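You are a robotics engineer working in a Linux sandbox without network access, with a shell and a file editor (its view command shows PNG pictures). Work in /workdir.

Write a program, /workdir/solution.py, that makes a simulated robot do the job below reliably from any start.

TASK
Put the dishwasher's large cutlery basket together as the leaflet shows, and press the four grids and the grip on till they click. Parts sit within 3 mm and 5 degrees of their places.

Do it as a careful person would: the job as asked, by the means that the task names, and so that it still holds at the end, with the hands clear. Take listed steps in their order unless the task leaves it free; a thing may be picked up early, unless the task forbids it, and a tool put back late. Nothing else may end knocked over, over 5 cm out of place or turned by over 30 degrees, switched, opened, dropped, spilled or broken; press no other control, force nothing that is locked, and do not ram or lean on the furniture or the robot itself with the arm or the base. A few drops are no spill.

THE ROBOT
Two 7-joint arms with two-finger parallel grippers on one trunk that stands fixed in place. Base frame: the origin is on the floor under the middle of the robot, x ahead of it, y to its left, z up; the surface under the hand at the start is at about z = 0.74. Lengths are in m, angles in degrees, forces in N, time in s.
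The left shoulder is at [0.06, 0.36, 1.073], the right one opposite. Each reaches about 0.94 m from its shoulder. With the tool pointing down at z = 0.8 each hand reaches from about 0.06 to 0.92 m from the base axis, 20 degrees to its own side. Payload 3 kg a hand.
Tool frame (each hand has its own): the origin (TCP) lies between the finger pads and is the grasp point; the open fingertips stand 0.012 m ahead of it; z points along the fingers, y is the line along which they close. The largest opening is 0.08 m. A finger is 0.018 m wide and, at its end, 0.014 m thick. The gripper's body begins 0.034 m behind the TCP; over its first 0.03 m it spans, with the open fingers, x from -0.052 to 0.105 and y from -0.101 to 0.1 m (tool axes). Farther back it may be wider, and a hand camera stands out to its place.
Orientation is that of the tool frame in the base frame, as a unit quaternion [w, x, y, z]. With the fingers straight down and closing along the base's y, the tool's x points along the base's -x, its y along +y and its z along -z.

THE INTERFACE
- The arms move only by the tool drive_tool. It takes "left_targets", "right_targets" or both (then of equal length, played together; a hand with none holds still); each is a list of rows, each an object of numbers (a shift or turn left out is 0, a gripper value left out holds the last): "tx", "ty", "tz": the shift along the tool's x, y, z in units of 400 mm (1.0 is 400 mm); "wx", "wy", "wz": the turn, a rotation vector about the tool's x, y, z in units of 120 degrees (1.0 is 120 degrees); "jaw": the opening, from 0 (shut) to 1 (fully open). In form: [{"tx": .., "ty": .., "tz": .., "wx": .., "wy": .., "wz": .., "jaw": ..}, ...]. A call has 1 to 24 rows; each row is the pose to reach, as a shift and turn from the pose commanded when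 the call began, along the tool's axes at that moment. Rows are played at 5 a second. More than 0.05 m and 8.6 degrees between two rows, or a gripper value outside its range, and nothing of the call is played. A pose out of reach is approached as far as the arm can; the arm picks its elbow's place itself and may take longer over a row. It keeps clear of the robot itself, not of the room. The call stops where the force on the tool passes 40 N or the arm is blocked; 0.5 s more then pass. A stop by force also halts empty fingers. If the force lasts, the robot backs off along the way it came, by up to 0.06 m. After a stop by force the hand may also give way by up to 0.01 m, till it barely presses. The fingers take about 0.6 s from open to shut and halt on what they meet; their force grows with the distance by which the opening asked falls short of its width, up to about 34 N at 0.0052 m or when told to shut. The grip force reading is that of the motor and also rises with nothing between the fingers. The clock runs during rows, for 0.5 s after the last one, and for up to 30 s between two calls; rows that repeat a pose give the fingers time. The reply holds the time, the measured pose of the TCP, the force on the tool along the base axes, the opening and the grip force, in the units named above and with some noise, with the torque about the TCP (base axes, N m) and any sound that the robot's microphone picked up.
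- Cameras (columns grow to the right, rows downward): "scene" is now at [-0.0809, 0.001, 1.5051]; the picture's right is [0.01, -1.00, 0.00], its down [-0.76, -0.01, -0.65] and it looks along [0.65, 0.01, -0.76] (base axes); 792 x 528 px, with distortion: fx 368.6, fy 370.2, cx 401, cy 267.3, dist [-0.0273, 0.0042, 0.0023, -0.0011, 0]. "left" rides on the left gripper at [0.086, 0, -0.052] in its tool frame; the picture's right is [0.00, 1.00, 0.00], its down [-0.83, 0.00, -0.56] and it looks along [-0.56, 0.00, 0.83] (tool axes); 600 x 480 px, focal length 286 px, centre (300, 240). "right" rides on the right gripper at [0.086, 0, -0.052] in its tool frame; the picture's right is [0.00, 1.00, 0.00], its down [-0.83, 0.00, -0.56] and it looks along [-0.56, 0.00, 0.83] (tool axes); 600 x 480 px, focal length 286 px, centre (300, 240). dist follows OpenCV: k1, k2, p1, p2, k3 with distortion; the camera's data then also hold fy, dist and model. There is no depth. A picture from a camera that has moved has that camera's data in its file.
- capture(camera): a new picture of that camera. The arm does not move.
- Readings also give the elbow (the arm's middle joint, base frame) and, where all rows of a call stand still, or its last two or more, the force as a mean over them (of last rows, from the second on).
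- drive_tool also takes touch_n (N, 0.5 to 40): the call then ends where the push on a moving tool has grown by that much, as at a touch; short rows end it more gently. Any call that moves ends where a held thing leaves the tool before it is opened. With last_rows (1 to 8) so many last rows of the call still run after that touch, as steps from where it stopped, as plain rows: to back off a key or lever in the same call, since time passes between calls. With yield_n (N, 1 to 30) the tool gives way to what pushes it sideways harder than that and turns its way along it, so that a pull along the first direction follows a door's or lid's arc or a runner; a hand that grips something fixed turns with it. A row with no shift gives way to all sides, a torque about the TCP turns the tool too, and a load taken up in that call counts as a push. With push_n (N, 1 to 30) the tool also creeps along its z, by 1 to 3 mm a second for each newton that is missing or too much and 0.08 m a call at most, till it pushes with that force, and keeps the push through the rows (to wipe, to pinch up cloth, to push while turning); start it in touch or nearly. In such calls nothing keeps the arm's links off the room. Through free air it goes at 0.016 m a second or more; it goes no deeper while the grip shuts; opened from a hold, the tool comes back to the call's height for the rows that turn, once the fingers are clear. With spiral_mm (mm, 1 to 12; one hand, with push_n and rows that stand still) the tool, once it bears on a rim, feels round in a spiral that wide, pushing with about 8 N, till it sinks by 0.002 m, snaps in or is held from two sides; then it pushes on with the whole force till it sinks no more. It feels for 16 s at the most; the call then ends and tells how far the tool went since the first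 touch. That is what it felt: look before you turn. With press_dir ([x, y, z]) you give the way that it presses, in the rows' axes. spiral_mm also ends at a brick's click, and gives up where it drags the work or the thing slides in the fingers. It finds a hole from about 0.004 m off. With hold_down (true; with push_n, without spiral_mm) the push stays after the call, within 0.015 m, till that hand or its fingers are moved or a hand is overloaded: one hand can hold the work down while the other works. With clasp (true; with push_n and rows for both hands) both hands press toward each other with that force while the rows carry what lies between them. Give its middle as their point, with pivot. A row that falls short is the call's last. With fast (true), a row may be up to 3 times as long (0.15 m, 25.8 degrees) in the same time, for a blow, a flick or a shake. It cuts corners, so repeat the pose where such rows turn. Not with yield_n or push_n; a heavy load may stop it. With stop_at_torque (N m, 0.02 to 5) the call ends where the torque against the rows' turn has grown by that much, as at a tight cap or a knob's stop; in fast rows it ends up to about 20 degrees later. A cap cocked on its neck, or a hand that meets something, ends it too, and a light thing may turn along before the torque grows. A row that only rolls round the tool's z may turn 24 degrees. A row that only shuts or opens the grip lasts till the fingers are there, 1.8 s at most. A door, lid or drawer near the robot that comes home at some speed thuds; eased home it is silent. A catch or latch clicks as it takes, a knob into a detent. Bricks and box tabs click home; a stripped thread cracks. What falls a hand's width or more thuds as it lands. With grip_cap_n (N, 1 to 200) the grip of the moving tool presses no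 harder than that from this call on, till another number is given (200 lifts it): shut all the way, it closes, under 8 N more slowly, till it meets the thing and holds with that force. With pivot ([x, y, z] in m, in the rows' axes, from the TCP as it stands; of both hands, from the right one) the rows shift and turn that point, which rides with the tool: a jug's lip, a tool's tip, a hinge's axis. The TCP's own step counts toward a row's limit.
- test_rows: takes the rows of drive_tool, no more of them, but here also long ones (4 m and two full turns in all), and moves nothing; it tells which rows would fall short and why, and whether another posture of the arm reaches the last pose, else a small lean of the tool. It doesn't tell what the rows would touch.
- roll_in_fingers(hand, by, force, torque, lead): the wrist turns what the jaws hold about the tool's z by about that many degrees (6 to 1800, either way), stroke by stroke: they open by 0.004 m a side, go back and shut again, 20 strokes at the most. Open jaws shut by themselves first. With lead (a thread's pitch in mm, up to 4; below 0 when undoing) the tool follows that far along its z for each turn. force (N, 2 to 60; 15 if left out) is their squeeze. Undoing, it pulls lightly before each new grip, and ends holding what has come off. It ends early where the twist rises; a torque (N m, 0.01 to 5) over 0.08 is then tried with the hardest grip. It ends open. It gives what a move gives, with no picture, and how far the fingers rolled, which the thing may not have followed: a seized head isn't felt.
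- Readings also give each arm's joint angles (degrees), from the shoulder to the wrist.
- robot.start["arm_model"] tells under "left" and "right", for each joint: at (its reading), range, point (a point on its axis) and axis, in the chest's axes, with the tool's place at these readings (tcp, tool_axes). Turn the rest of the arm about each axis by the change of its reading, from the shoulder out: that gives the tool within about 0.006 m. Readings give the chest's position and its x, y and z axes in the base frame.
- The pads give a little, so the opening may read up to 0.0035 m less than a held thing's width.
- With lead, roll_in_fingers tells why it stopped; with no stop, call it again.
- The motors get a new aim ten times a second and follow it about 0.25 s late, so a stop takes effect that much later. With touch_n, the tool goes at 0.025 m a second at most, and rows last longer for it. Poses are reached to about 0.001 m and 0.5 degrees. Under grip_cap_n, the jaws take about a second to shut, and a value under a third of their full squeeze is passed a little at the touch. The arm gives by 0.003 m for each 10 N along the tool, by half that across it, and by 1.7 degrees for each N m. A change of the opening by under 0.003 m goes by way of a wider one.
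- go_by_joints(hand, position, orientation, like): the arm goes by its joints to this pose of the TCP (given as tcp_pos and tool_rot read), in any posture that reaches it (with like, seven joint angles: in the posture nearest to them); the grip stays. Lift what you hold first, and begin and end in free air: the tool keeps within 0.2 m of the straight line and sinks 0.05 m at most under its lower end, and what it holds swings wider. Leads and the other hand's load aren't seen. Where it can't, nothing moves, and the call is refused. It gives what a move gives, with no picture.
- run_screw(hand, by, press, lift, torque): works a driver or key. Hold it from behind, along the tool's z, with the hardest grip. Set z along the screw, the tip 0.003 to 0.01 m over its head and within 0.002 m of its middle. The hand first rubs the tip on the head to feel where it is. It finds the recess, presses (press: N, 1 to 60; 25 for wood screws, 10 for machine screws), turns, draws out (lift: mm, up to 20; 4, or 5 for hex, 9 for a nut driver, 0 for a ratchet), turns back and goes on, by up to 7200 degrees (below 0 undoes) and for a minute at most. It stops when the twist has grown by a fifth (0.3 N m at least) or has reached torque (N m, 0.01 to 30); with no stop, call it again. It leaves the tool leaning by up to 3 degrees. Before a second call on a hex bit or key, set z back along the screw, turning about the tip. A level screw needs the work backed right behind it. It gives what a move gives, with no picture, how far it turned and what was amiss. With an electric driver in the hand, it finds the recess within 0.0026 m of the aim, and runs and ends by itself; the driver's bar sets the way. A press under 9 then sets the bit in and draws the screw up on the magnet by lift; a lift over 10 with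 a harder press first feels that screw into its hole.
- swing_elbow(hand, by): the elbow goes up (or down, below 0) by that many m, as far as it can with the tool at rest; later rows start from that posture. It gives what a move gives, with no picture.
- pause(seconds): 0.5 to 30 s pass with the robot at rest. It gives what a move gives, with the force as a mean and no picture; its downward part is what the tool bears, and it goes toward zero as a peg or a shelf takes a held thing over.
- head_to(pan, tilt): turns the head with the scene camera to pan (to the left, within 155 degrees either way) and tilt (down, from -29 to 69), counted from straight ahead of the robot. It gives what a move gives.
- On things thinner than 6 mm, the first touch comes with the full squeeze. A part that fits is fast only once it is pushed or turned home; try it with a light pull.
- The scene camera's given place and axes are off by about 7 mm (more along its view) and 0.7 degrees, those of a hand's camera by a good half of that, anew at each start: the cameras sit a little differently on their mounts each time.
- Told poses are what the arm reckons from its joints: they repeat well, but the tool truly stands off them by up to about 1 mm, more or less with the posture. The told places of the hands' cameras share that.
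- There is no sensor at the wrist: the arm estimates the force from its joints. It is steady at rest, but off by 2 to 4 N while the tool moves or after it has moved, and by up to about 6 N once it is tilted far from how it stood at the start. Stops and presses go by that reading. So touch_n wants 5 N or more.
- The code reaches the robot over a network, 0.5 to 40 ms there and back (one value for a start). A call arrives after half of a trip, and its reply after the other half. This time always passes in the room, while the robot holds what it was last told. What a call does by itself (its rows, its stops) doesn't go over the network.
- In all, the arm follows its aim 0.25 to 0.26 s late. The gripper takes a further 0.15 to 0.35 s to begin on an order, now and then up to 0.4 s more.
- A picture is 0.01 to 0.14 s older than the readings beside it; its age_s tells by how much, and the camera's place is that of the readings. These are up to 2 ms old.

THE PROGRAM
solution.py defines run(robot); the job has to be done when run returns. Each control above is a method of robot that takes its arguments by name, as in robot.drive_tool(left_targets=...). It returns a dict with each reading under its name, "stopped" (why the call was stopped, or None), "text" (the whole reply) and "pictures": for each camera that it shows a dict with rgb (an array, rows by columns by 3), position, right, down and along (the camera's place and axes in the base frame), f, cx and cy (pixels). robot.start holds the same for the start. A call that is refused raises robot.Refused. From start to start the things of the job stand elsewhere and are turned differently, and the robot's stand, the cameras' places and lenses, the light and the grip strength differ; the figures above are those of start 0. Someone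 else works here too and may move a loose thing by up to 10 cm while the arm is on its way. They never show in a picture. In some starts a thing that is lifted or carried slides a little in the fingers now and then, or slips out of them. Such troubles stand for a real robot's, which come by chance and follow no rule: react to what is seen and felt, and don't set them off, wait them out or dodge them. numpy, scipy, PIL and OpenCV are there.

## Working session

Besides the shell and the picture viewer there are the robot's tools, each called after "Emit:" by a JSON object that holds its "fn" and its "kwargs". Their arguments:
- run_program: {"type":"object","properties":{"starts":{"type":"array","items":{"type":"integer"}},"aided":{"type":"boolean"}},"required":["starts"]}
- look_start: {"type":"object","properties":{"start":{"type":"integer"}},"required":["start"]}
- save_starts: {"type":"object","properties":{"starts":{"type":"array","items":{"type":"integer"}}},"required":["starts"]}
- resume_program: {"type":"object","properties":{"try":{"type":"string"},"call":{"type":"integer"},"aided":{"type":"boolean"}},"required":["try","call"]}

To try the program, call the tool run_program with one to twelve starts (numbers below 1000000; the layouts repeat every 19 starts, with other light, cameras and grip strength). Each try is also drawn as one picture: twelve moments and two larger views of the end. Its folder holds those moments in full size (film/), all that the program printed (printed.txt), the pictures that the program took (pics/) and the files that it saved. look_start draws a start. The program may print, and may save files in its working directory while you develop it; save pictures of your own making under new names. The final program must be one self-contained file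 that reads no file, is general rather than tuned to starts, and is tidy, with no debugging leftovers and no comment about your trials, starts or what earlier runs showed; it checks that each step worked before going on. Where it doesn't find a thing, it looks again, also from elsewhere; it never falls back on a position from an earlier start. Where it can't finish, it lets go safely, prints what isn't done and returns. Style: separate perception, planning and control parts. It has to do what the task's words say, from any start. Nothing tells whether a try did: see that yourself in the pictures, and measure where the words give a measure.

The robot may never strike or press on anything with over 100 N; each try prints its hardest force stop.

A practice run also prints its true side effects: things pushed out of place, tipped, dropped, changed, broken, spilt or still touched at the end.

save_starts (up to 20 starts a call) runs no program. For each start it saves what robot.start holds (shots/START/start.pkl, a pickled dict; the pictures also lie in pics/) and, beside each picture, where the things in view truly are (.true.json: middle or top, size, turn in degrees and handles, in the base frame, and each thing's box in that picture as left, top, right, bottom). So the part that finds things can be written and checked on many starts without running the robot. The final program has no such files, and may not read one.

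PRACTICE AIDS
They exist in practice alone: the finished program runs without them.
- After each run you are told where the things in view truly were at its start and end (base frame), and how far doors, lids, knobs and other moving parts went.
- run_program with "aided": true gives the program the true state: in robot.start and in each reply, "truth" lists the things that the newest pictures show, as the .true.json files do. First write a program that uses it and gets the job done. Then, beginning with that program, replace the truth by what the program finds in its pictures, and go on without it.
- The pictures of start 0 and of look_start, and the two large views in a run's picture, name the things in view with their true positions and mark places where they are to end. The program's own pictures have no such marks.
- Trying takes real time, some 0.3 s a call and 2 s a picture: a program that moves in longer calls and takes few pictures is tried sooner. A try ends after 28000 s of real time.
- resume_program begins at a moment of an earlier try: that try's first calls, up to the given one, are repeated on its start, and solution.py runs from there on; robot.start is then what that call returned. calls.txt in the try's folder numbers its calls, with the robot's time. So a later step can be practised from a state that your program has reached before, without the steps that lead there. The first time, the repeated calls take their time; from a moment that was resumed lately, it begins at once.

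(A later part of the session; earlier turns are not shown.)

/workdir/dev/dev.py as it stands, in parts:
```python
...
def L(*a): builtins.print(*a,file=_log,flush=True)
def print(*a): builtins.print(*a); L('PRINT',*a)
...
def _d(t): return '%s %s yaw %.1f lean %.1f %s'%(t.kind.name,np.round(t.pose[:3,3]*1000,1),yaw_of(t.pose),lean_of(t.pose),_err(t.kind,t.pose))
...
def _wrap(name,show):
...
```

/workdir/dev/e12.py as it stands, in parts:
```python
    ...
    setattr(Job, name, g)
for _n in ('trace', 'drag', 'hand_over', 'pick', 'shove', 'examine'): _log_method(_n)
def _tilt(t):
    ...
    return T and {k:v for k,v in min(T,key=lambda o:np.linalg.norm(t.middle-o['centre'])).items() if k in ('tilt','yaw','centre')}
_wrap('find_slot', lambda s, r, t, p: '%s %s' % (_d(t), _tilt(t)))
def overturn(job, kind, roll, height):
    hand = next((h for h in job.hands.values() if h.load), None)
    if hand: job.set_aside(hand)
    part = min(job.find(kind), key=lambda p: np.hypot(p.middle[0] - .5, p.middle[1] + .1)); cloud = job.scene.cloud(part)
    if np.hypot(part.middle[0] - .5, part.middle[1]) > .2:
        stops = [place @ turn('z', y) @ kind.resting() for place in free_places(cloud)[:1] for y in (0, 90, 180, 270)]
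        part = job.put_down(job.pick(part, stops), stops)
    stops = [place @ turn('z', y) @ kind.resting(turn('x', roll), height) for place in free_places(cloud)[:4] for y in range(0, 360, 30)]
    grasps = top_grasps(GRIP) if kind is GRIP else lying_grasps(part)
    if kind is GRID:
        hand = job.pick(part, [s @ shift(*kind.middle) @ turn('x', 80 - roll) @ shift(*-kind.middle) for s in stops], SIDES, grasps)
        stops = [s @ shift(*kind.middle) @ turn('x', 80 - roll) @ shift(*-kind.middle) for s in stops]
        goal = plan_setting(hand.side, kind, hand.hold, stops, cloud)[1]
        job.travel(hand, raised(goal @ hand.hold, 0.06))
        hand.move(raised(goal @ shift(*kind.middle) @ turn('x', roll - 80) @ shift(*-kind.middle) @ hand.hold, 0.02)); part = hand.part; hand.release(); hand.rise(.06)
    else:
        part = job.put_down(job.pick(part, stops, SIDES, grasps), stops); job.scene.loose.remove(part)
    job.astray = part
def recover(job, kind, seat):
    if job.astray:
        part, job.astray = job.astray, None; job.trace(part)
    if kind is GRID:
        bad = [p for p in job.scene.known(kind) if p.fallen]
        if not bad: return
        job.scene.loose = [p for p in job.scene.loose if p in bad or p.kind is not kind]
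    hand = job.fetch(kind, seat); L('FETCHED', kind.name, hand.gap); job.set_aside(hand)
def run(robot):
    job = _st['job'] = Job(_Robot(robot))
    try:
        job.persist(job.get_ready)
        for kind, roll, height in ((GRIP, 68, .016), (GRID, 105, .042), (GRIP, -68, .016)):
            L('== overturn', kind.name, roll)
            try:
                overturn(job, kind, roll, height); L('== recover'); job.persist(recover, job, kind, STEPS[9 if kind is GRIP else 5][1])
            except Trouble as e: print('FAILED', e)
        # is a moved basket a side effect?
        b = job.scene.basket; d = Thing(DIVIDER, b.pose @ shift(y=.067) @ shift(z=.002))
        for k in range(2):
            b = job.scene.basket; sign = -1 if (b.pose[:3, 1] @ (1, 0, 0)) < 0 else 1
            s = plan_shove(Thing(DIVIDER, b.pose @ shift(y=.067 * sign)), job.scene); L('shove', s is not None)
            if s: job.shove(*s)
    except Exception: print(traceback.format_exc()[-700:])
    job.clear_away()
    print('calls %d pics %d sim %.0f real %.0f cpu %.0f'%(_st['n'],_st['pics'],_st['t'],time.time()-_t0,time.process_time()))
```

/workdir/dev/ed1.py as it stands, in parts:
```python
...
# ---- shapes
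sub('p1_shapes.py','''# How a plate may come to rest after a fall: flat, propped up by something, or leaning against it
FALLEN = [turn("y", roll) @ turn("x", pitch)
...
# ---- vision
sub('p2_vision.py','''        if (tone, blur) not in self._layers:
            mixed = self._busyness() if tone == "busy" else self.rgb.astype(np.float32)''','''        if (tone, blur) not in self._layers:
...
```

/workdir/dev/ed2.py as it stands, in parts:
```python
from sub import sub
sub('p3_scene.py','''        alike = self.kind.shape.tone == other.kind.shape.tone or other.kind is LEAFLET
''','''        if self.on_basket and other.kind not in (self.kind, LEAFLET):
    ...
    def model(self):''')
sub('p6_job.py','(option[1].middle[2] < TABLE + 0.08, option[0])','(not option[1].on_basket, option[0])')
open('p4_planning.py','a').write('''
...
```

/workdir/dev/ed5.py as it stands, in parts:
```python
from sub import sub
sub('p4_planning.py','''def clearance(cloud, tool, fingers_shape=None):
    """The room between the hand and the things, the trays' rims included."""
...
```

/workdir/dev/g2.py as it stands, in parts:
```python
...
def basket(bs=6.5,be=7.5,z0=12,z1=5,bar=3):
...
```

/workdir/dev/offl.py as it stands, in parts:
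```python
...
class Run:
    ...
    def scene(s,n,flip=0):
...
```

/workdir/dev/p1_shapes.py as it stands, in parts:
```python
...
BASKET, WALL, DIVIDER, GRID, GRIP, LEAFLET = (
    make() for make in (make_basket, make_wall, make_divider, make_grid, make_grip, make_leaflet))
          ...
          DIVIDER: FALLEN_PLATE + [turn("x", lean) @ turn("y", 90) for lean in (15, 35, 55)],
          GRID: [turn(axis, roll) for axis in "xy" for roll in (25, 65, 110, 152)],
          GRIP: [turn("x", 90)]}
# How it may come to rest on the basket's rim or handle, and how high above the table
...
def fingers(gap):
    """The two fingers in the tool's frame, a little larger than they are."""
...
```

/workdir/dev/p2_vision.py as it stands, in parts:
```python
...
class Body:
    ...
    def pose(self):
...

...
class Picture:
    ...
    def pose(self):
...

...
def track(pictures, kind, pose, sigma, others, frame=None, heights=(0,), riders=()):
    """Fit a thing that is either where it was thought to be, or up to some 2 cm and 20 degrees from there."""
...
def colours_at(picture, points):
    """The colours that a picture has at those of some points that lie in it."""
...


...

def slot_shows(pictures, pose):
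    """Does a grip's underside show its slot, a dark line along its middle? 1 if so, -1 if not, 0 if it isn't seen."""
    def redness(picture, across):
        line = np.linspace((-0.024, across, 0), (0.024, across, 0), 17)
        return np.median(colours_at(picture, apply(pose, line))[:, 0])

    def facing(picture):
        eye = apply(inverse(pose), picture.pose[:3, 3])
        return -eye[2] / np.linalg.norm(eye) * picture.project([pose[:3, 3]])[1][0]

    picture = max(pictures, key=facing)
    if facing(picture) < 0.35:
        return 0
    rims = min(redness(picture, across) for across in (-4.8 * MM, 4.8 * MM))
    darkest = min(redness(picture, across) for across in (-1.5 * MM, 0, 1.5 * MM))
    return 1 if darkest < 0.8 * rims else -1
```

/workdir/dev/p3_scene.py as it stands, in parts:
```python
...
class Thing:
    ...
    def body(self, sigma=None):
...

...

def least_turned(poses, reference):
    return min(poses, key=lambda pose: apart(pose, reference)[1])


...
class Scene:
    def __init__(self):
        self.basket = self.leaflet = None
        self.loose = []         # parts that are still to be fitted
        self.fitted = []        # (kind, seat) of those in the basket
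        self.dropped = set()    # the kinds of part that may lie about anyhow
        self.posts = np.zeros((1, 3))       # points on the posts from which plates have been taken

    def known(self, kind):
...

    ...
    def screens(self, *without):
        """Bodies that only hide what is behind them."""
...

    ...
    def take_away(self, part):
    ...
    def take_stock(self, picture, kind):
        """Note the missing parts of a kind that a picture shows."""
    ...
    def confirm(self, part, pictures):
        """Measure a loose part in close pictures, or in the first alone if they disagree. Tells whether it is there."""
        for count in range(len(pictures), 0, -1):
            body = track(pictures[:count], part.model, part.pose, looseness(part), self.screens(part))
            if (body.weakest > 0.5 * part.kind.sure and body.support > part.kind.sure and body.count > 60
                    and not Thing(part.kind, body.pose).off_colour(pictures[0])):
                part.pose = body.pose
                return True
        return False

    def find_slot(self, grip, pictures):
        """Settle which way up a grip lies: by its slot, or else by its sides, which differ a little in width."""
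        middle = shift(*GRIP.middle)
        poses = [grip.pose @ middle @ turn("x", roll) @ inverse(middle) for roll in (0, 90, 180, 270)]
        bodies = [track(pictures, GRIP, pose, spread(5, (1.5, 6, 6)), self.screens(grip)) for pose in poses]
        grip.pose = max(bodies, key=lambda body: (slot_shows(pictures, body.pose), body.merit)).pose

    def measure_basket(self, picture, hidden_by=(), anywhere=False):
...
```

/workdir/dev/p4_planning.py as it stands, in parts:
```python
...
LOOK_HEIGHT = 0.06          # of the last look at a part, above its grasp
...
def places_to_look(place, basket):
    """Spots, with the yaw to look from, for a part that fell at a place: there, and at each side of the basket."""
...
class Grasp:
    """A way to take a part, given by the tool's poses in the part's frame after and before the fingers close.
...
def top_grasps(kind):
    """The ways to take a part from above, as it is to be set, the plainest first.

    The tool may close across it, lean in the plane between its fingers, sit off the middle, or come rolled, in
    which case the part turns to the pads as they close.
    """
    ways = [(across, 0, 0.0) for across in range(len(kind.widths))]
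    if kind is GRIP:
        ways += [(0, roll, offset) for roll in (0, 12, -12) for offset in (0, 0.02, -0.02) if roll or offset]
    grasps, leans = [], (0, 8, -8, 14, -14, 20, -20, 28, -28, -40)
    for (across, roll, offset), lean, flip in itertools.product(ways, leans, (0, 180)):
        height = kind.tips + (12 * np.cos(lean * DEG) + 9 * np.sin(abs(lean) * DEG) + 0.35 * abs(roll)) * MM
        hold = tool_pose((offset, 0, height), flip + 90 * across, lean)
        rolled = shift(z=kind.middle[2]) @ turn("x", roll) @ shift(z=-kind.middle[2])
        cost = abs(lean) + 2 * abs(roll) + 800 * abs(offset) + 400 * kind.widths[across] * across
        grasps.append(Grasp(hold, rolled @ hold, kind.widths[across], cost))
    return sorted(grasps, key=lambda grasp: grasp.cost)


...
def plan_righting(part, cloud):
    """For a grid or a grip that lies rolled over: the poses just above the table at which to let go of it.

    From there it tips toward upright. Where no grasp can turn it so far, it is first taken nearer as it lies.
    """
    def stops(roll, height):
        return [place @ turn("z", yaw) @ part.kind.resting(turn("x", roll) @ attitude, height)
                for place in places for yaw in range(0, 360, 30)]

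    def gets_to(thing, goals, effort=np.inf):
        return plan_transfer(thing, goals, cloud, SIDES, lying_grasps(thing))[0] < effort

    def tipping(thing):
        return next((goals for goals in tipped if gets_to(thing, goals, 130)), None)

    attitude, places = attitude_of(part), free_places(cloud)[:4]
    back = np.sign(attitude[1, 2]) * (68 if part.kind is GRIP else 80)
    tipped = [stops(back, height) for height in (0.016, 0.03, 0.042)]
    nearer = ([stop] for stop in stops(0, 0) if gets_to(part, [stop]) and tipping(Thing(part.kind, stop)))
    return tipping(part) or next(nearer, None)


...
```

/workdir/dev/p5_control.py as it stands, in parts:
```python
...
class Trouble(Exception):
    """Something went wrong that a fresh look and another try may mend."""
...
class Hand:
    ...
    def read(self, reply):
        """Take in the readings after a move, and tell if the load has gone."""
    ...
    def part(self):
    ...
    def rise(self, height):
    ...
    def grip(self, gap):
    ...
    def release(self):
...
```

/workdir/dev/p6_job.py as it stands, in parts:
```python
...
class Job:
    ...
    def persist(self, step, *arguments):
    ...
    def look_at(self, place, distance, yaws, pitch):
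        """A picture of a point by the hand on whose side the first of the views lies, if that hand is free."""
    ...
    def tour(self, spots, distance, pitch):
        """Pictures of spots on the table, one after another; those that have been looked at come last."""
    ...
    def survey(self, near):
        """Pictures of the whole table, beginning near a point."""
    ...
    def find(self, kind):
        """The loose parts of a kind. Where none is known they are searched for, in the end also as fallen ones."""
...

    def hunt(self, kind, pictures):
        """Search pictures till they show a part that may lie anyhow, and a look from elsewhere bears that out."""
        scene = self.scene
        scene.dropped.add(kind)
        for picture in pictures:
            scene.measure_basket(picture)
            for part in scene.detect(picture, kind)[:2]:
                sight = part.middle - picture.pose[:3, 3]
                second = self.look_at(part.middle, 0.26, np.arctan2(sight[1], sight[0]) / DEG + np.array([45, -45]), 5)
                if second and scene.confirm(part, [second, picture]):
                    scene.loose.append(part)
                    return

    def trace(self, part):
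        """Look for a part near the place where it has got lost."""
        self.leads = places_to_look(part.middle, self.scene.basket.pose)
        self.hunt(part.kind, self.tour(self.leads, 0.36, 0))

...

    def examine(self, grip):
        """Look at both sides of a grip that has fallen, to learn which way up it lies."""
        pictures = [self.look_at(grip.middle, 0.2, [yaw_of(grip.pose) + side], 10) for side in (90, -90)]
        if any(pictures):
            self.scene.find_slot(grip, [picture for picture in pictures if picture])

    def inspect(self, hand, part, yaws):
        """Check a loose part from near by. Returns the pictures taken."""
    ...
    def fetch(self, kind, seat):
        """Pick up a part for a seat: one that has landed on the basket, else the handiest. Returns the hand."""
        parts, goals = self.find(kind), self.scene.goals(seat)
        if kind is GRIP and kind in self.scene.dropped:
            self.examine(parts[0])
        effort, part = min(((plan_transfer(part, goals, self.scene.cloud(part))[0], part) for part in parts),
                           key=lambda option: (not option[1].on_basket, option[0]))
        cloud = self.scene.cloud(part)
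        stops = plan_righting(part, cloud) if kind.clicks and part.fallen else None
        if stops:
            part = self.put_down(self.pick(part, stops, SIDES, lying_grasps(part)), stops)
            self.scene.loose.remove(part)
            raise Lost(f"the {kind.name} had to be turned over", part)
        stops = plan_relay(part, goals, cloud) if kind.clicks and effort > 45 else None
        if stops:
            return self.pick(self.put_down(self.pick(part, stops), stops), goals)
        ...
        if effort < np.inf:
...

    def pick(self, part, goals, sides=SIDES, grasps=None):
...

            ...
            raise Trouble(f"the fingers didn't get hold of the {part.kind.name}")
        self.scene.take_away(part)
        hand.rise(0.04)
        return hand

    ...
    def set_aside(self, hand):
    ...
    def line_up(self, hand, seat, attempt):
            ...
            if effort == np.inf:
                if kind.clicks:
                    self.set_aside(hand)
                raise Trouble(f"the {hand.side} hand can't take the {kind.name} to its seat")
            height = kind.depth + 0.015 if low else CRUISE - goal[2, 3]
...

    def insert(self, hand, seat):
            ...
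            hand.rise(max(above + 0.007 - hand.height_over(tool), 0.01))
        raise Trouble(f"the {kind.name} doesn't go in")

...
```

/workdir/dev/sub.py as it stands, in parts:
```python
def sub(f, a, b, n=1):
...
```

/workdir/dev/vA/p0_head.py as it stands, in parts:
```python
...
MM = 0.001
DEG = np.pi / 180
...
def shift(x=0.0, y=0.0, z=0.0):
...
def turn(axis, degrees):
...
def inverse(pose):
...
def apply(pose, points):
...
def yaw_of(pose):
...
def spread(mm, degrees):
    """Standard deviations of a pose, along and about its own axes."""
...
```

View /workdir/pics/a.png

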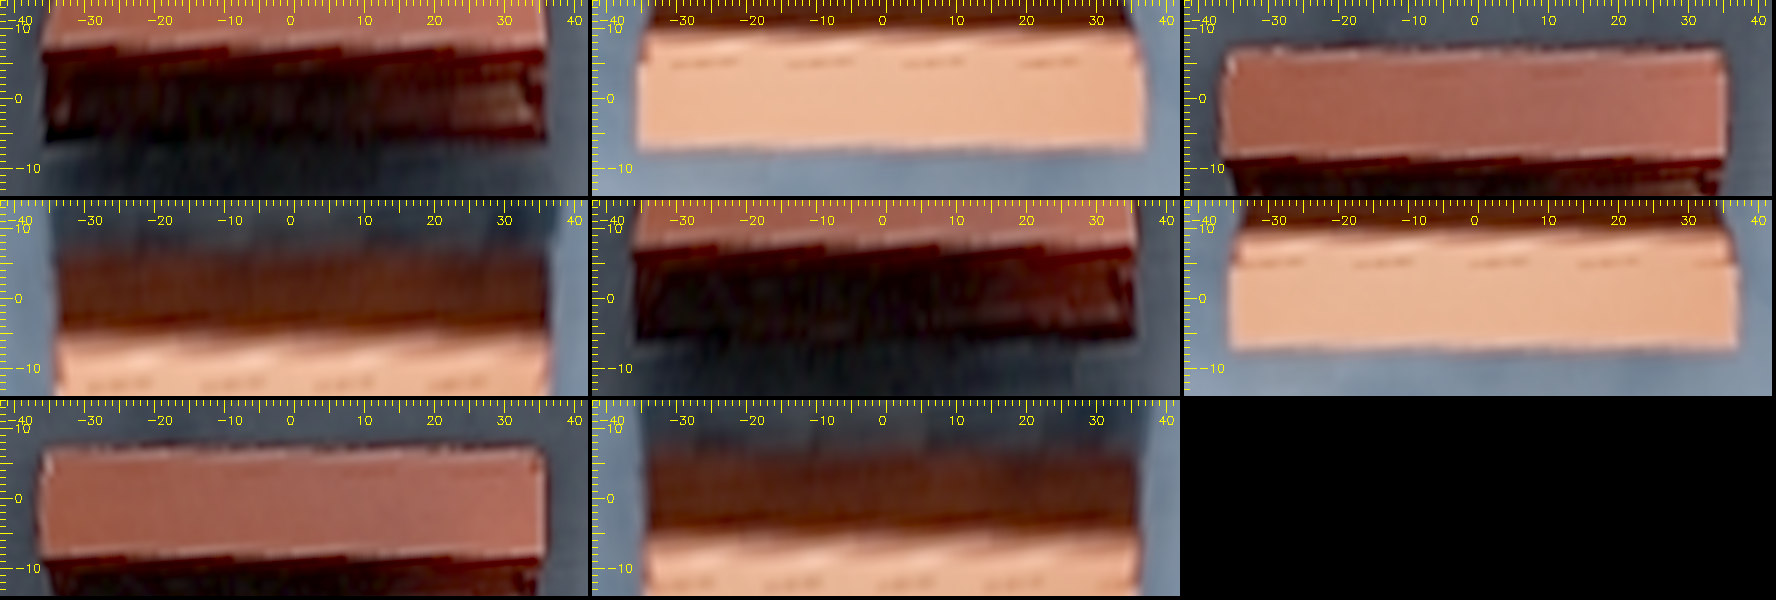

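```bash
cd /workdir/dev; cat sub.py; grep -h "g=1[2-6]\.[0-9]" ../runs/0[2-3]*/log.txt | grep -o "g=1[2-6]\.[0-9]" | sort | uniq -c | tr '\n' ' '; mkdir -p old11; cp p*.py old11/; python3 - <<'E'
from sub import sub
sub('p1_shapes.py','''          GRID: [turn(axis, roll) for axis in "xy" for roll in (25, 65, 110, 152)],
          GRIP: [turn("x", 90)]}''','''          GRID: [turn(axis, roll) for axis in "xy" for roll in (65, 110, 152)],
          GRIP: []}     # it looks the same on each of its sides''')
s=open('p2_vision.py').read()
i=s.index('\ndef slot_shows')
s=s[:i].rstrip('\n')+'''


def slot_shows(picture, pose):
    """Is the underside of a grip at a pose striped along its length, as it is by the slot?"""
    lines = [apply(pose, np.linspace((-0.024, y, 0), (0.024, y, 0), 17)) for y in np.arange(-4, 5) * MM]
    reds = [np.median(colours[:, 0]) for colours in (colours_at(picture, line) for line in lines) if len(colours)]
    return min(reds, default=0) < 0.82 * max(reds, default=0)
'''
open('p2_vision.py','w').write(s)
sub('p3_scene.py','''def least_turned(''','''def rolled(grip, degrees):
    """The pose of a grip after a roll about its length."""
    return grip @ shift(*GRIP.middle) @ turn("x", degrees) @ shift(*-GRIP.middle)


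def on_a_face(grip):
    """The nearest pose in which a grip lies on one of its long faces."""
    return rolled(grip, (45 - np.arctan2(grip[2, 1], grip[2, 2]) / DEG) % 90 - 45)


def least_turned(''')
sub('p3_scene.py','''                part.pose = body.pose
                return True
        return False

    def find_slot(self, grip, pictures):
        """Settle which way up a grip lies: by its slot, or else by its sides, which differ a little in width."""
        middle = shift(*GRIP.middle)
        poses = [grip.pose @ middle @ turn("x", roll) @ inverse(middle) for roll in (0, 90, 180, 270)]
        bodies = [track(pictures, GRIP, pose, spread(5, (1.5, 6, 6)), self.screens(grip)) for pose in poses]
        grip.pose = max(bodies, key=lambda body: (slot_shows(pictures, body.pose), body.merit)).pose
''','''                part.pose = on_a_face(body.pose) if part.kind is GRIP and GRIP in self.dropped else body.pose
                return True
        return False

    def find_slot(self, grip, picture):
        """Settle which way up a grip lies: on its back if its slot shows, else much as it left the fingers."""
        *others, on_back = sorted((rolled(grip.pose, roll) for roll in (0, 90, 180, 270)), key=lean_of)
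        grip.pose = on_back if slot_shows(picture, on_back) else max(others, key=lambda pose: pose[:3, 2] @ self.let_go)
''')
sub('p3_scene.py','''        self.dropped = set()    # the kinds of part that may lie about anyhow
''','''        self.dropped = set()    # the kinds of part that may lie about anyhow
        self.let_go = (0, 0, 1)     # where the top of the part that got lost last was pointing
''')
sub('p6_job.py','''                    scene.loose.append(part)
                    return
''','''                    if kind is GRIP:
                        scene.find_slot(part, second)
                    scene.loose.append(part)
                    return
''')
sub('p6_job.py','''        self.leads = places_to_look(part.middle, self.scene.basket.pose)
''','''        self.leads, self.scene.let_go = places_to_look(part.middle, self.scene.basket.pose), part.pose[:3, 2]
''')
sub('p6_job.py','''    def examine(self, grip):
        """Look at both sides of a grip that has fallen, to learn which way up it lies."""
        pictures = [self.look_at(grip.middle, 0.2, [yaw_of(grip.pose) + side], 10) for side in (90, -90)]
        if any(pictures):
            self.scene.find_slot(grip, [picture for picture in pictures if picture])

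''','')
sub('p6_job.py','''        if kind is GRIP and kind in self.scene.dropped:
            self.examine(parts[0])
''','')
sub('p6_job.py','''        self.scene.take_away(part)
        hand.rise(0.04)
''','''        if part.kind is GRIP and GRIP in self.scene.dropped and not part.fallen and grasp.width < hand.gap < 0.02:
            hand.release()      # it is a little taller than it is wide
            hand.rise(LOOK_HEIGHT)
            part.pose = rolled(part.pose, 90)
            raise Trouble("the grip lies on its side")
        self.scene.take_away(part)
        hand.rise(0.04)
''')
sub('p6_job.py','''        raise Trouble(f"the {kind.name} doesn't go in")''','''        if kind.clicks:
            self.set_aside(hand)
        raise Trouble(f"the {kind.name} doesn't go in")''')
sub('p4_planning.py','back = np.sign(attitude[1, 2]) * (68 if part.kind is GRIP else 80)','back = np.copysign(68 if part.kind is GRIP else 80, attitude[1, 2])')
sub('p4_planning.py','''        rolled = shift(z=kind.middle[2]) @ turn("x", roll) @ shift(z=-kind.middle[2])
''','')
sub('p4_planning.py','Grasp(hold, rolled @ hold, ','Grasp(hold, rolled(np.eye(4), roll) @ hold, ')
E
cat dev.py
```

```text
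def sub(f, a, b, n=1):
    s=open('/workdir/dev/'+f).read()
    assert s.count(a)==n, (f, s.count(a), a)
    open('/workdir/dev/'+f,'w').write(s.replace(a,b))
     15 g=13.2      51 g=13.3      33 g=13.4      16 g=13.5      10 g=13.6       5 g=13.7 

# ---- dev harness ----
import pickle, time, io, traceback, builtins
np.set_printoptions(precision=2,suppress=True,linewidth=200)
_log=open('log.txt','w'); _st=dict(n=0,t=0,truth=None,pics=0); _t0=time.time()
def vec(T): return to_vector(T)/spread(1,1)
def L(*a): builtins.print(*a,file=_log,flush=True)
def print(*a): builtins.print(*a); L('PRINT',*a)
_G={n:v for n,v in list(globals().items()) if isinstance(v,Kind)}
_G.update({n+'.'+a:getattr(v,a) for n,v in list(_G.items()) for a in ('shape','hull')}); _G['PALM']=PALM; _G['KNUCKLES']=KNUCKLES
_IDS={id(v):n for n,v in _G.items()}
def _flat(o):
    if isinstance(o,Picture): return ('Picture',{k:_flat(v) for k,v in o.__dict__.items() if k!='_layers'})
    if id(o) in _IDS: return ('G',_IDS[id(o)])
    if id(o) in _st.setdefault('rgb',{}): return ('rgb',_st['rgb'][id(o)][0])
    if isinstance(o,(_Robot,Grasp)) or callable(o): return None
    if type(o).__name__ in ('Scene','Thing','Estimate','Body','Shape','Hand','Job'): return (type(o).__name__,{**{k:_flat(v) for k,v in o.__dict__.items()},'_id':id(o)})
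    if isinstance(o,set): return ('set',[_flat(v) for v in o])
    if isinstance(o,(list,tuple)): return ('list',[_flat(v) for v in o])
    if isinstance(o,dict): return ('dict',{k:_flat(v) for k,v in o.items()})
    return o
class _Robot:
    def __init__(s,r): s.r=r; s.start=r.start; s.Refused=r.Refused
    def __getattr__(s,name):
        def call(**k):
            _st['n']+=1
            try: r=getattr(s.r,name)(**k)
            except s.Refused as e: L('   %d REFUSED'%_st['n'],name,e); raise
            if name=='capture':
                c=k['camera']; a=r['pictures'][c]['rgb']; _st.setdefault('rgb',{})[id(a)]=('%03d_%s'%(_st['n'],c),a); _st['pics']+=1; cv2.imwrite('c%03d_%s.png'%(_st['n'],c),a[...,::-1],[cv2.IMWRITE_PNG_COMPRESSION,1])
                if r.get('truth'): _st['truth']=r['truth']; pickle.dump(r['truth'],open('truth%03d.pkl'%_st['n'],'wb'))
                L('   %d pic %s'%(_st['n'],c),*[l for l in r['text'].split('\n') if 'heard' in l])
            elif name=='test_rows':
                if 'fall short' in r['text']: L('   %d test'%_st['n'],r['text'][:170])
            else:
                side='left' if 'left_targets' in k or k.get('hand')=='left' else 'right'
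                extra=[l for l in r['text'].split('\n') if not l.startswith(('left_','right_','time','chest','head pan','truth')) and 'joints allow' not in l]
                q=shift(*r[side+'_tcp_pos']); q[:3,:3]=Rotation.from_quat(np.roll(r[side+'_tool_rot'],-1)).as_matrix()
                L('   %d %s t=%.0f n=%d p=%s y=%.0f l=%.0f F=%s g=%.1f %s'%(_st['n'],side[0] if name=='drive_tool' else name,r['time'],len(k.get(side+'_targets',())),np.round(q[:3,3]*1000,1),heading(side,q)[0],lean_of(q@DOWN),np.round(r[side+'_contact_force']),r[side+'_finger_gap']*1000,'T%g'%k['touch_n'] if 'touch_n' in k else ''),*[e[:150] for e in extra],np.round(r[side+'_joint angles'])[[0,1,2,4,5]].astype(int))
                _st['t']=r['time']
            return r
        return call
_NAMES={'basket':'large','handle wall':'handle wall','divider':'small','grid':'spoon','grip':'handle grip'}
def _err(kind,pose):
    c=apply(pose,kind.shape.bounds.mean(0)); T=[o for o in _st['truth'] or () if o['name'].startswith(_NAMES.get(kind.name,'?')) and 'centre' in o]
    if not T: return ''
    o=min(T,key=lambda o:np.linalg.norm(c-o['centre']))
    return 'err %s %.1f'%(np.round((c-o['centre'])*1000,1),(yaw_of(pose)-o.get('yaw',0)+90)%180-90)
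def _d(t): return '%s %s yaw %.1f lean %.1f %s'%(t.kind.name,np.round(t.pose[:3,3]*1000,1),yaw_of(t.pose),lean_of(t.pose),_err(t.kind,t.pose))
_fit=fit; _last=[]
def fit(pictures,bodies,*a):
    o=_fit(pictures,bodies,*a); _last[:]=[b for b in bodies if b.estimate.sigma is not None]; return o
_track=track
def track(pictures,kind,pose,*a,**k):
    b=_track(pictures,kind,pose,*a,**k); L('      track',kind.name,vec(inverse(pose)@b.pose),'%.2f/%.2f/%d'%(b.support,b.weakest,b.count)); return b
def _wrap(name,show):
    f=getattr(Scene,name)
    def g(self,*a):
        pickle.dump(_flat([name,self,*a]),open('s%03d_%s%s.pkl'%(_st['n'],name,'_'+a[1].name.split()[-1] if name=='detect' else ''),'wb')); t=time.process_time()
        r=f(self,*a); L('  >',name,'%.1fs'%(time.process_time()-t),show(self,r,*a)); return r
    setattr(Scene,name,g)
def _q(): return ' '.join('%.2f/%.2f/%d'%(b.support,b.weakest,b.count) for b in _last)
_wrap('detect',lambda s,r,p,k:k.name+''.join('\n        '+_d(t) for t in r))
_wrap('confirm',lambda s,r,t,p:'%s %s'%(r,_d(t)))
_wrap('calibrate',lambda s,r,m,p:'%s %s %s %s'%(r,vec(m.pose),_q(),_d(s.basket)))
_wrap('gauge',lambda s,r,p,t,tool:'%s %s sway %s\n        %s\n        %s'%(r is not None,_q(),vec(p[-1].sway.pose),_d(s.basket),_d(t)))
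_wrap('measure_leaflet',lambda s,r,p:s.leaflet and _d(s.leaflet))
_mb=Scene.measure_basket
def _measure_basket(s,p,*a,**k):
    if s.basket is None: pickle.dump(_flat(['measure_basket',s,p]),open('s%03d_measure_basket.pkl'%_st['n'],'wb'))
    return _mb(s,p,*a,**k)
Scene.measure_basket=_measure_basket
_wrap('offset_from_seat',lambda s,r,*a:None if r is None else vec(r))
_fp=Job.fit_part
def _fit_part(self,kind,seat):
    L('== step',len(self.scene.fitted),kind.name,'call',_st['n'],'real %.0f cpu %.0f'%(time.time()-_t0,time.process_time())); pickle.dump(_flat(self),open('job%03d.pkl'%_st['n'],'wb')); _fp(self,kind,seat)
Job.fit_part=_fit_part
_en=Job.enter
def _enter(hand,tool,*a):
    L('  > enter correction',vec(inverse(raised(tool,hand.height_over(tool)))@hand.pose)); r=_en(hand,tool,*a); L('  > enter',hand.load.name,r,vec(inverse(tool)@hand.pose))
    if not r: _st['blocked']=_st.get('blocked',0)+1
    return r
Job.enter=staticmethod(_enter)
def run(robot):
    try: Job(_Robot(robot)).run()
    except Exception: print(traceback.format_exc()[-500:])
    print('calls %d pics %d sim %.0f real %.0f cpu %.0f blocked %d'%(_st['n'],_st['pics'],_st['t'],time.time()-_t0,time.process_time(),_st.get('blocked',0)))
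```

```bash
cd /workdir/dev; python3 - <<'E'
from sub import sub
sub('p3_scene.py','''        self.let_go = (0, 0, 1)     # where the top of the part that got lost last was pointing
''','')
sub('p3_scene.py','''    def find_slot(self, grip, picture):
        """Settle which way up a grip lies: on its back if its slot shows, else much as it left the fingers."""
        *others, on_back = sorted((rolled(grip.pose, roll) for roll in (0, 90, 180, 270)), key=lean_of)
        grip.pose = on_back if slot_shows(picture, on_back) else max(others, key=lambda pose: pose[:3, 2] @ self.let_go)

''','')
sub('p3_scene.py','''def least_turned(''','''def way_up(grip, picture, top):
    """A fallen grip's pose: on its back if its slot shows, else with its top most nearly where that last pointed."""
    *others, on_back = sorted((rolled(grip, roll) for roll in (0, 90, 180, 270)), key=lean_of)
    return on_back if slot_shows(picture, on_back) else max(others, key=lambda pose: pose[:3, 2] @ top)


def least_turned(''')
sub('p6_job.py','''                        scene.find_slot(part, second)
''','''                        part.pose = way_up(part.pose, second, top)
''')
sub('p6_job.py','def hunt(self, kind, pictures):','def hunt(self, kind, pictures, top=(0, 0, 1)):')
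sub('p6_job.py','''        self.leads, self.scene.let_go = places_to_look(part.middle, self.scene.basket.pose), part.pose[:3, 2]
        self.hunt(part.kind, self.tour(self.leads, 0.36, 0))''','''        self.leads = places_to_look(part.middle, self.scene.basket.pose)
        self.hunt(part.kind, self.tour(self.leads, 0.36, 0), part.pose[:3, 2])''')
s=open('e12.py').read()
s=s.replace(", 'examine'):","):").replace("_wrap('find_slot', lambda s, r, t, p: '%s %s' % (_d(t), _tilt(t)))","""_way_up = way_up
def way_up(g, p, top):
    r = _way_up(g, p, top); t = Thing(GRIP, r); b = max((rolled(g, a) for a in (0, 90, 180, 270)), key=lean_of)
    L('  > way_up', _d(t), _tilt(t), [int(np.median(colours_at(p, apply(b, np.linspace((-.024, a * MM, 0), (.024, a * MM, 0), 17)))[:, 0])) for a in range(-7, 8)]); return r""")
s=s.replace("""    part = min(job.find(kind), key=lambda p: np.hypot(p.middle[0] - .5, p.middle[1] + .1)); cloud""","""    part = min(job.find(kind), key=lambda p: np.hypot(p.middle[0] - .5, p.middle[1] + .1)); cloud""")
s=s.replace("((GRIP, 68, .016), (GRID, 105, .042), (GRIP, -68, .016))","((GRID, 105, .042), (GRIP, 68, .016), (GRIP, -68, .016))")
s=s.replace("        job.persist(job.get_ready)\n","        job.persist(job.get_ready)\n        for p in itertools.islice(job.survey((.66, -.3)), 4): job.scene.take_stock(p, GRID)\n")
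s=s.replace("        job.scene.loose = [p for p in job.scene.loose if p in bad or p.kind is not kind]\n    hand = job.fetch(kind, seat); L(","        job.scene.loose = [p for p in job.scene.loose if p in bad or p.kind is not kind]\n    hand = job.fetch(kind, seat); L(")
s=s.replace("""        job.scene.loose = [p for p in job.scene.loose if p in bad or p.kind is not kind]
    hand = job.fetch(kind, seat); L('FETCHED', kind.name, hand.gap); job.set_aside(hand)""","""        bad[0].tried = []; job.scene.known = lambda k: [p for p in job.scene.loose if p.kind is k and (k is not GRID or p.fallen)]
    try: hand = job.fetch(kind, seat)
    finally: job.scene.__dict__.pop('known', None)
    L('FETCHED', kind.name, hand.gap); job.set_aside(hand)""")
s=s.replace("if not bad: return","if not bad: L('UPRIGHT', [_d(p) for p in job.scene.known(kind)]); return")
i=s.index("        # is a moved basket"); j=s.index("    except Exception: print(traceback")
s=s[:i]+s[j:]
s=s.replace("    if np.hypot(part.middle[0] - .5, part.middle[1]) > .2:","    if np.hypot(part.middle[0] - .5, part.middle[1]) > .1:")
open('e12.py','w').write(s)
E
./mk.sh dev.py e12.py; tail -32 e12.py
```

```text
    if kind is GRID:
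        hand = job.pick(part, [s @ shift(*kind.middle) @ turn('x', 80 - roll) @ shift(*-kind.middle) for s in stops], SIDES, grasps)
        stops = [s @ shift(*kind.middle) @ turn('x', 80 - roll) @ shift(*-kind.middle) for s in stops]
        goal = plan_setting(hand.side, kind, hand.hold, stops, cloud)[1]
        job.travel(hand, raised(goal @ hand.hold, 0.06))
        hand.move(raised(goal @ shift(*kind.middle) @ turn('x', roll - 80) @ shift(*-kind.middle) @ hand.hold, 0.02)); part = hand.part; hand.release(); hand.rise(.06)
    else:
        part = job.put_down(job.pick(part, stops, SIDES, grasps), stops); job.scene.loose.remove(part)
    job.astray = part
def recover(job, kind, seat):
    if job.astray:
        part, job.astray = job.astray, None; job.trace(part)
    if kind is GRID:
        bad = [p for p in job.scene.known(kind) if p.fallen]
        if not bad: L('UPRIGHT', [_d(p) for p in job.scene.known(kind)]); return
        bad[0].tried = []; job.scene.known = lambda k: [p for p in job.scene.loose if p.kind is k and (k is not GRID or p.fallen)]
    try: hand = job.fetch(kind, seat)
    finally: job.scene.__dict__.pop('known', None)
    L('FETCHED', kind.name, hand.gap); job.set_aside(hand)
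def run(robot):
    job = _st['job'] = Job(_Robot(robot))
    try:
        job.persist(job.get_ready)
        for p in itertools.islice(job.survey((.66, -.3)), 4): job.scene.take_stock(p, GRID)
        for kind, roll, height in ((GRID, 105, .042), (GRIP, 68, .016), (GRIP, -68, .016)):
            L('== overturn', kind.name, roll)
            try:
                overturn(job, kind, roll, height); L('== recover'); job.persist(recover, job, kind, STEPS[9 if kind is GRIP else 5][1])
            except Trouble as e: print('FAILED', e)
    except Exception: print(traceback.format_exc()[-700:])
    job.clear_away()
    print('calls %d pics %d sim %.0f real %.0f cpu %.0f'%(_st['n'],_st['pics'],_st['t'],time.time()-_t0,time.process_time()))
```

Emit:
{"fn": "run_program", "kwargs": {"starts": [8,134,3], "aided": true}}

```text
start 8: the program ran to its end; ended at 495 s after 280 calls; force stops 0; side effects: none; picture: runs/041_start8/film.png
truly, at the start (base frame, m): large cutlery basket middle [0.702, -0.067, 0.786], turned -81.0 degrees; handle wall middle [0.634, 0.312, 0.808], turned -93.0 degrees; small divider middle [0.732, 0.361, 0.788], turned -93.0 degrees; small divider middle [0.726, 0.251, 0.788], turned -93.0 degrees; small divider middle [0.827, 0.356, 0.788], turned -93.0 degrees; small divider middle [0.821, 0.246, 0.788], turned -93.0 degrees; spoon grid middle [0.868, -0.467, 0.758], turned 5.0 degrees; spoon grid middle [0.552, -0.122, 0.752], turned -117.0 degrees; spoon grid middle [0.658, -0.521, 0.756], turned 99.0 degrees; spoon grid middle [0.544, -0.515, 0.756], turned -1.0 degrees; handle grip middle [0.502, -0.237, 0.748], turned -111.0 degrees; parts tray middle [0.739, 0.306, 0.754], turned -93.0 degrees; parts tray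 middle [0.726, -0.435, 0.746], turned -89.0 degrees; cutlery basket leaflet middle [0.928, -0.072, 0.873], turned -91.0 degrees
truly, at the end (base frame, m): large cutlery basket middle [0.702, -0.067, 0.786], turned -81.0 degrees; handle wall middle [0.634, 0.312, 0.808], turned -93.0 degrees; small divider middle [0.732, 0.361, 0.788], turned -93.0 degrees; small divider middle [0.726, 0.251, 0.788], turned -93.0 degrees; small divider middle [0.827, 0.356, 0.788], turned -93.0 degrees; small divider middle [0.821, 0.246, 0.788], turned -93.0 degrees; spoon grid middle [0.868, -0.467, 0.758], turned 5.0 degrees; spoon grid middle [0.38, 0.001, 0.752], turned -180.0 degrees; spoon grid middle [0.658, -0.521, 0.756], turned 99.0 degrees; spoon grid middle [0.544, -0.515, 0.756], turned -1.0 degrees; handle grip middle [0.462, -0.159, 0.748], turned 90.0 degrees
FAILED the right hand didn't get through: it fell short
Trying again: the grip had to be turned over.
Trying again: a grip isn't where it was.
Trying again: the grip had to be turned over.
calls 280 pics 47 sim 495 real 755 cpu 113

start 134: the program ran to its end; ended at 316 s after 182 calls; force stops 0; side effects: none; picture: runs/041_start134/film.png
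truly, at the start (base frame, m): large cutlery basket middle [0.536, 0.075, 0.786], turned 9.0 degrees; handle wall middle [0.527, 0.416, 0.808], turned -97.0 degrees; small divider middle [0.628, 0.459, 0.788], turned -97.0 degrees; small divider middle [0.615, 0.35, 0.788], turned -97.0 degrees; small divider middle [0.722, 0.448, 0.788], turned -97.0 degrees; small divider middle [0.709, 0.339, 0.788], turned -97.0 degrees; spoon grid middle [0.752, -0.173, 0.755], turned 60.0 degrees; spoon grid middle [0.612, -0.077, 0.752], turned 98.0 degrees; spoon grid middle [0.775, -0.385, 0.757], turned 119.0 degrees; spoon grid middle [0.454, -0.242, 0.755], turned 135.0 degrees; handle grip middle [0.889, -0.24, 0.748], turned -111.0 degrees; parts tray middle [0.653, -0.337, 0.746], turned -93.0 degrees; parts tray middle [0.631, 0.404, 0.754], turned -97.0 degrees; cutlery basket leaflet middle [0.925, 0.028, 0.873], turned -89.0 degrees
truly, at the end (base frame, m): large cutlery basket middle [0.536, 0.075, 0.786], turned 9.0 degrees; handle wall middle [0.527, 0.416, 0.808], turned -97.0 degrees; small divider middle [0.628, 0.459, 0.788], turned -97.0 degrees; small divider middle [0.615, 0.35, 0.788], turned -97.0 degrees; small divider middle [0.722, 0.448, 0.788], turned -97.0 degrees; small divider middle [0.709, 0.339, 0.788], turned -97.0 degrees; spoon grid middle [0.752, -0.173, 0.755], turned 60.0 degrees; spoon grid middle [0.581, -0.12, 0.752], turned 0.0 degrees; spoon grid middle [0.775, -0.385, 0.757], turned 119.0 degrees; spoon grid middle [0.454, -0.242, 0.755], turned 135.0 degrees; handle grip middle [0.58, -0.153, 0.761], turned 90.0 degrees; parts tray middle [0.631, 0.404, 0.754], turned -97.0 degrees; dish soap bar middle [0.605, -0.7,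 0.748], turned -87.0 degrees
FAILED no grasp takes the grid to its place
Trying again: the grip had to be turned over.
FAILED a grip isn't where it was
calls 182 pics 35 sim 316 real 514 cpu 95

start 3: the program ran to its end; ended at 316 s after 154 calls; force stops 0; side effects: none; picture: runs/041_start3/film.png
truly, at the start (base frame, m): large cutlery basket middle [0.622, 0.019, 0.786], turned -36.0 degrees; handle wall middle [0.593, 0.387, 0.808], turned -91.0 degrees; small divider middle [0.689, 0.44, 0.788], turned -91.0 degrees; small divider middle [0.687, 0.33, 0.788], turned -91.0 degrees; small divider middle [0.784, 0.439, 0.788], turned -91.0 degrees; small divider middle [0.782, 0.329, 0.788], turned -91.0 degrees; spoon grid middle [0.547, -0.191, 0.755], turned 58.0 degrees; spoon grid middle [0.663, -0.278, 0.757], turned 133.0 degrees; spoon grid middle [0.718, -0.458, 0.757], turned -163.0 degrees; spoon grid middle [0.593, -0.39, 0.756], turned 135.0 degrees; handle grip middle [0.83, -0.349, 0.752], turned -149.0 degrees; parts tray middle [0.707, -0.366, 0.746], turned -95.0 degrees; parts tray middle [0.698, 0.385, 0.754], turned -91.0 degrees; cutlery basket leaflet middle [0.951, 0.006, 0.873], turned -90.0 degrees
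truly, at the end (base frame, m): large cutlery basket middle [0.622, 0.019, 0.786], turned -36.0 degrees; handle wall middle [0.593, 0.387, 0.808], turned -91.0 degrees; small divider middle [0.689, 0.44, 0.788], turned -91.0 degrees; small divider middle [0.687, 0.33, 0.788], turned -91.0 degrees; small divider middle [0.784, 0.439, 0.788], turned -91.0 degrees; small divider middle [0.782, 0.329, 0.788], turned -91.0 degrees; spoon grid middle [0.381, -0.111, 0.752], turned -180.0 degrees; spoon grid middle [0.663, -0.278, 0.757], turned 133.0 degrees; spoon grid middle [0.718, -0.458, 0.757], turned -163.0 degrees; spoon grid middle [0.593, -0.39, 0.756], turned 135.0 degrees; handle grip middle [0.387, -0.018, 0.748], turned 178.0 degrees
Trying again: the left hand fell short.
FAILED a grip isn't where it was
FAILED a grip isn't where it was
calls 154 pics 31 sim 316 real 525 cpu 126
```

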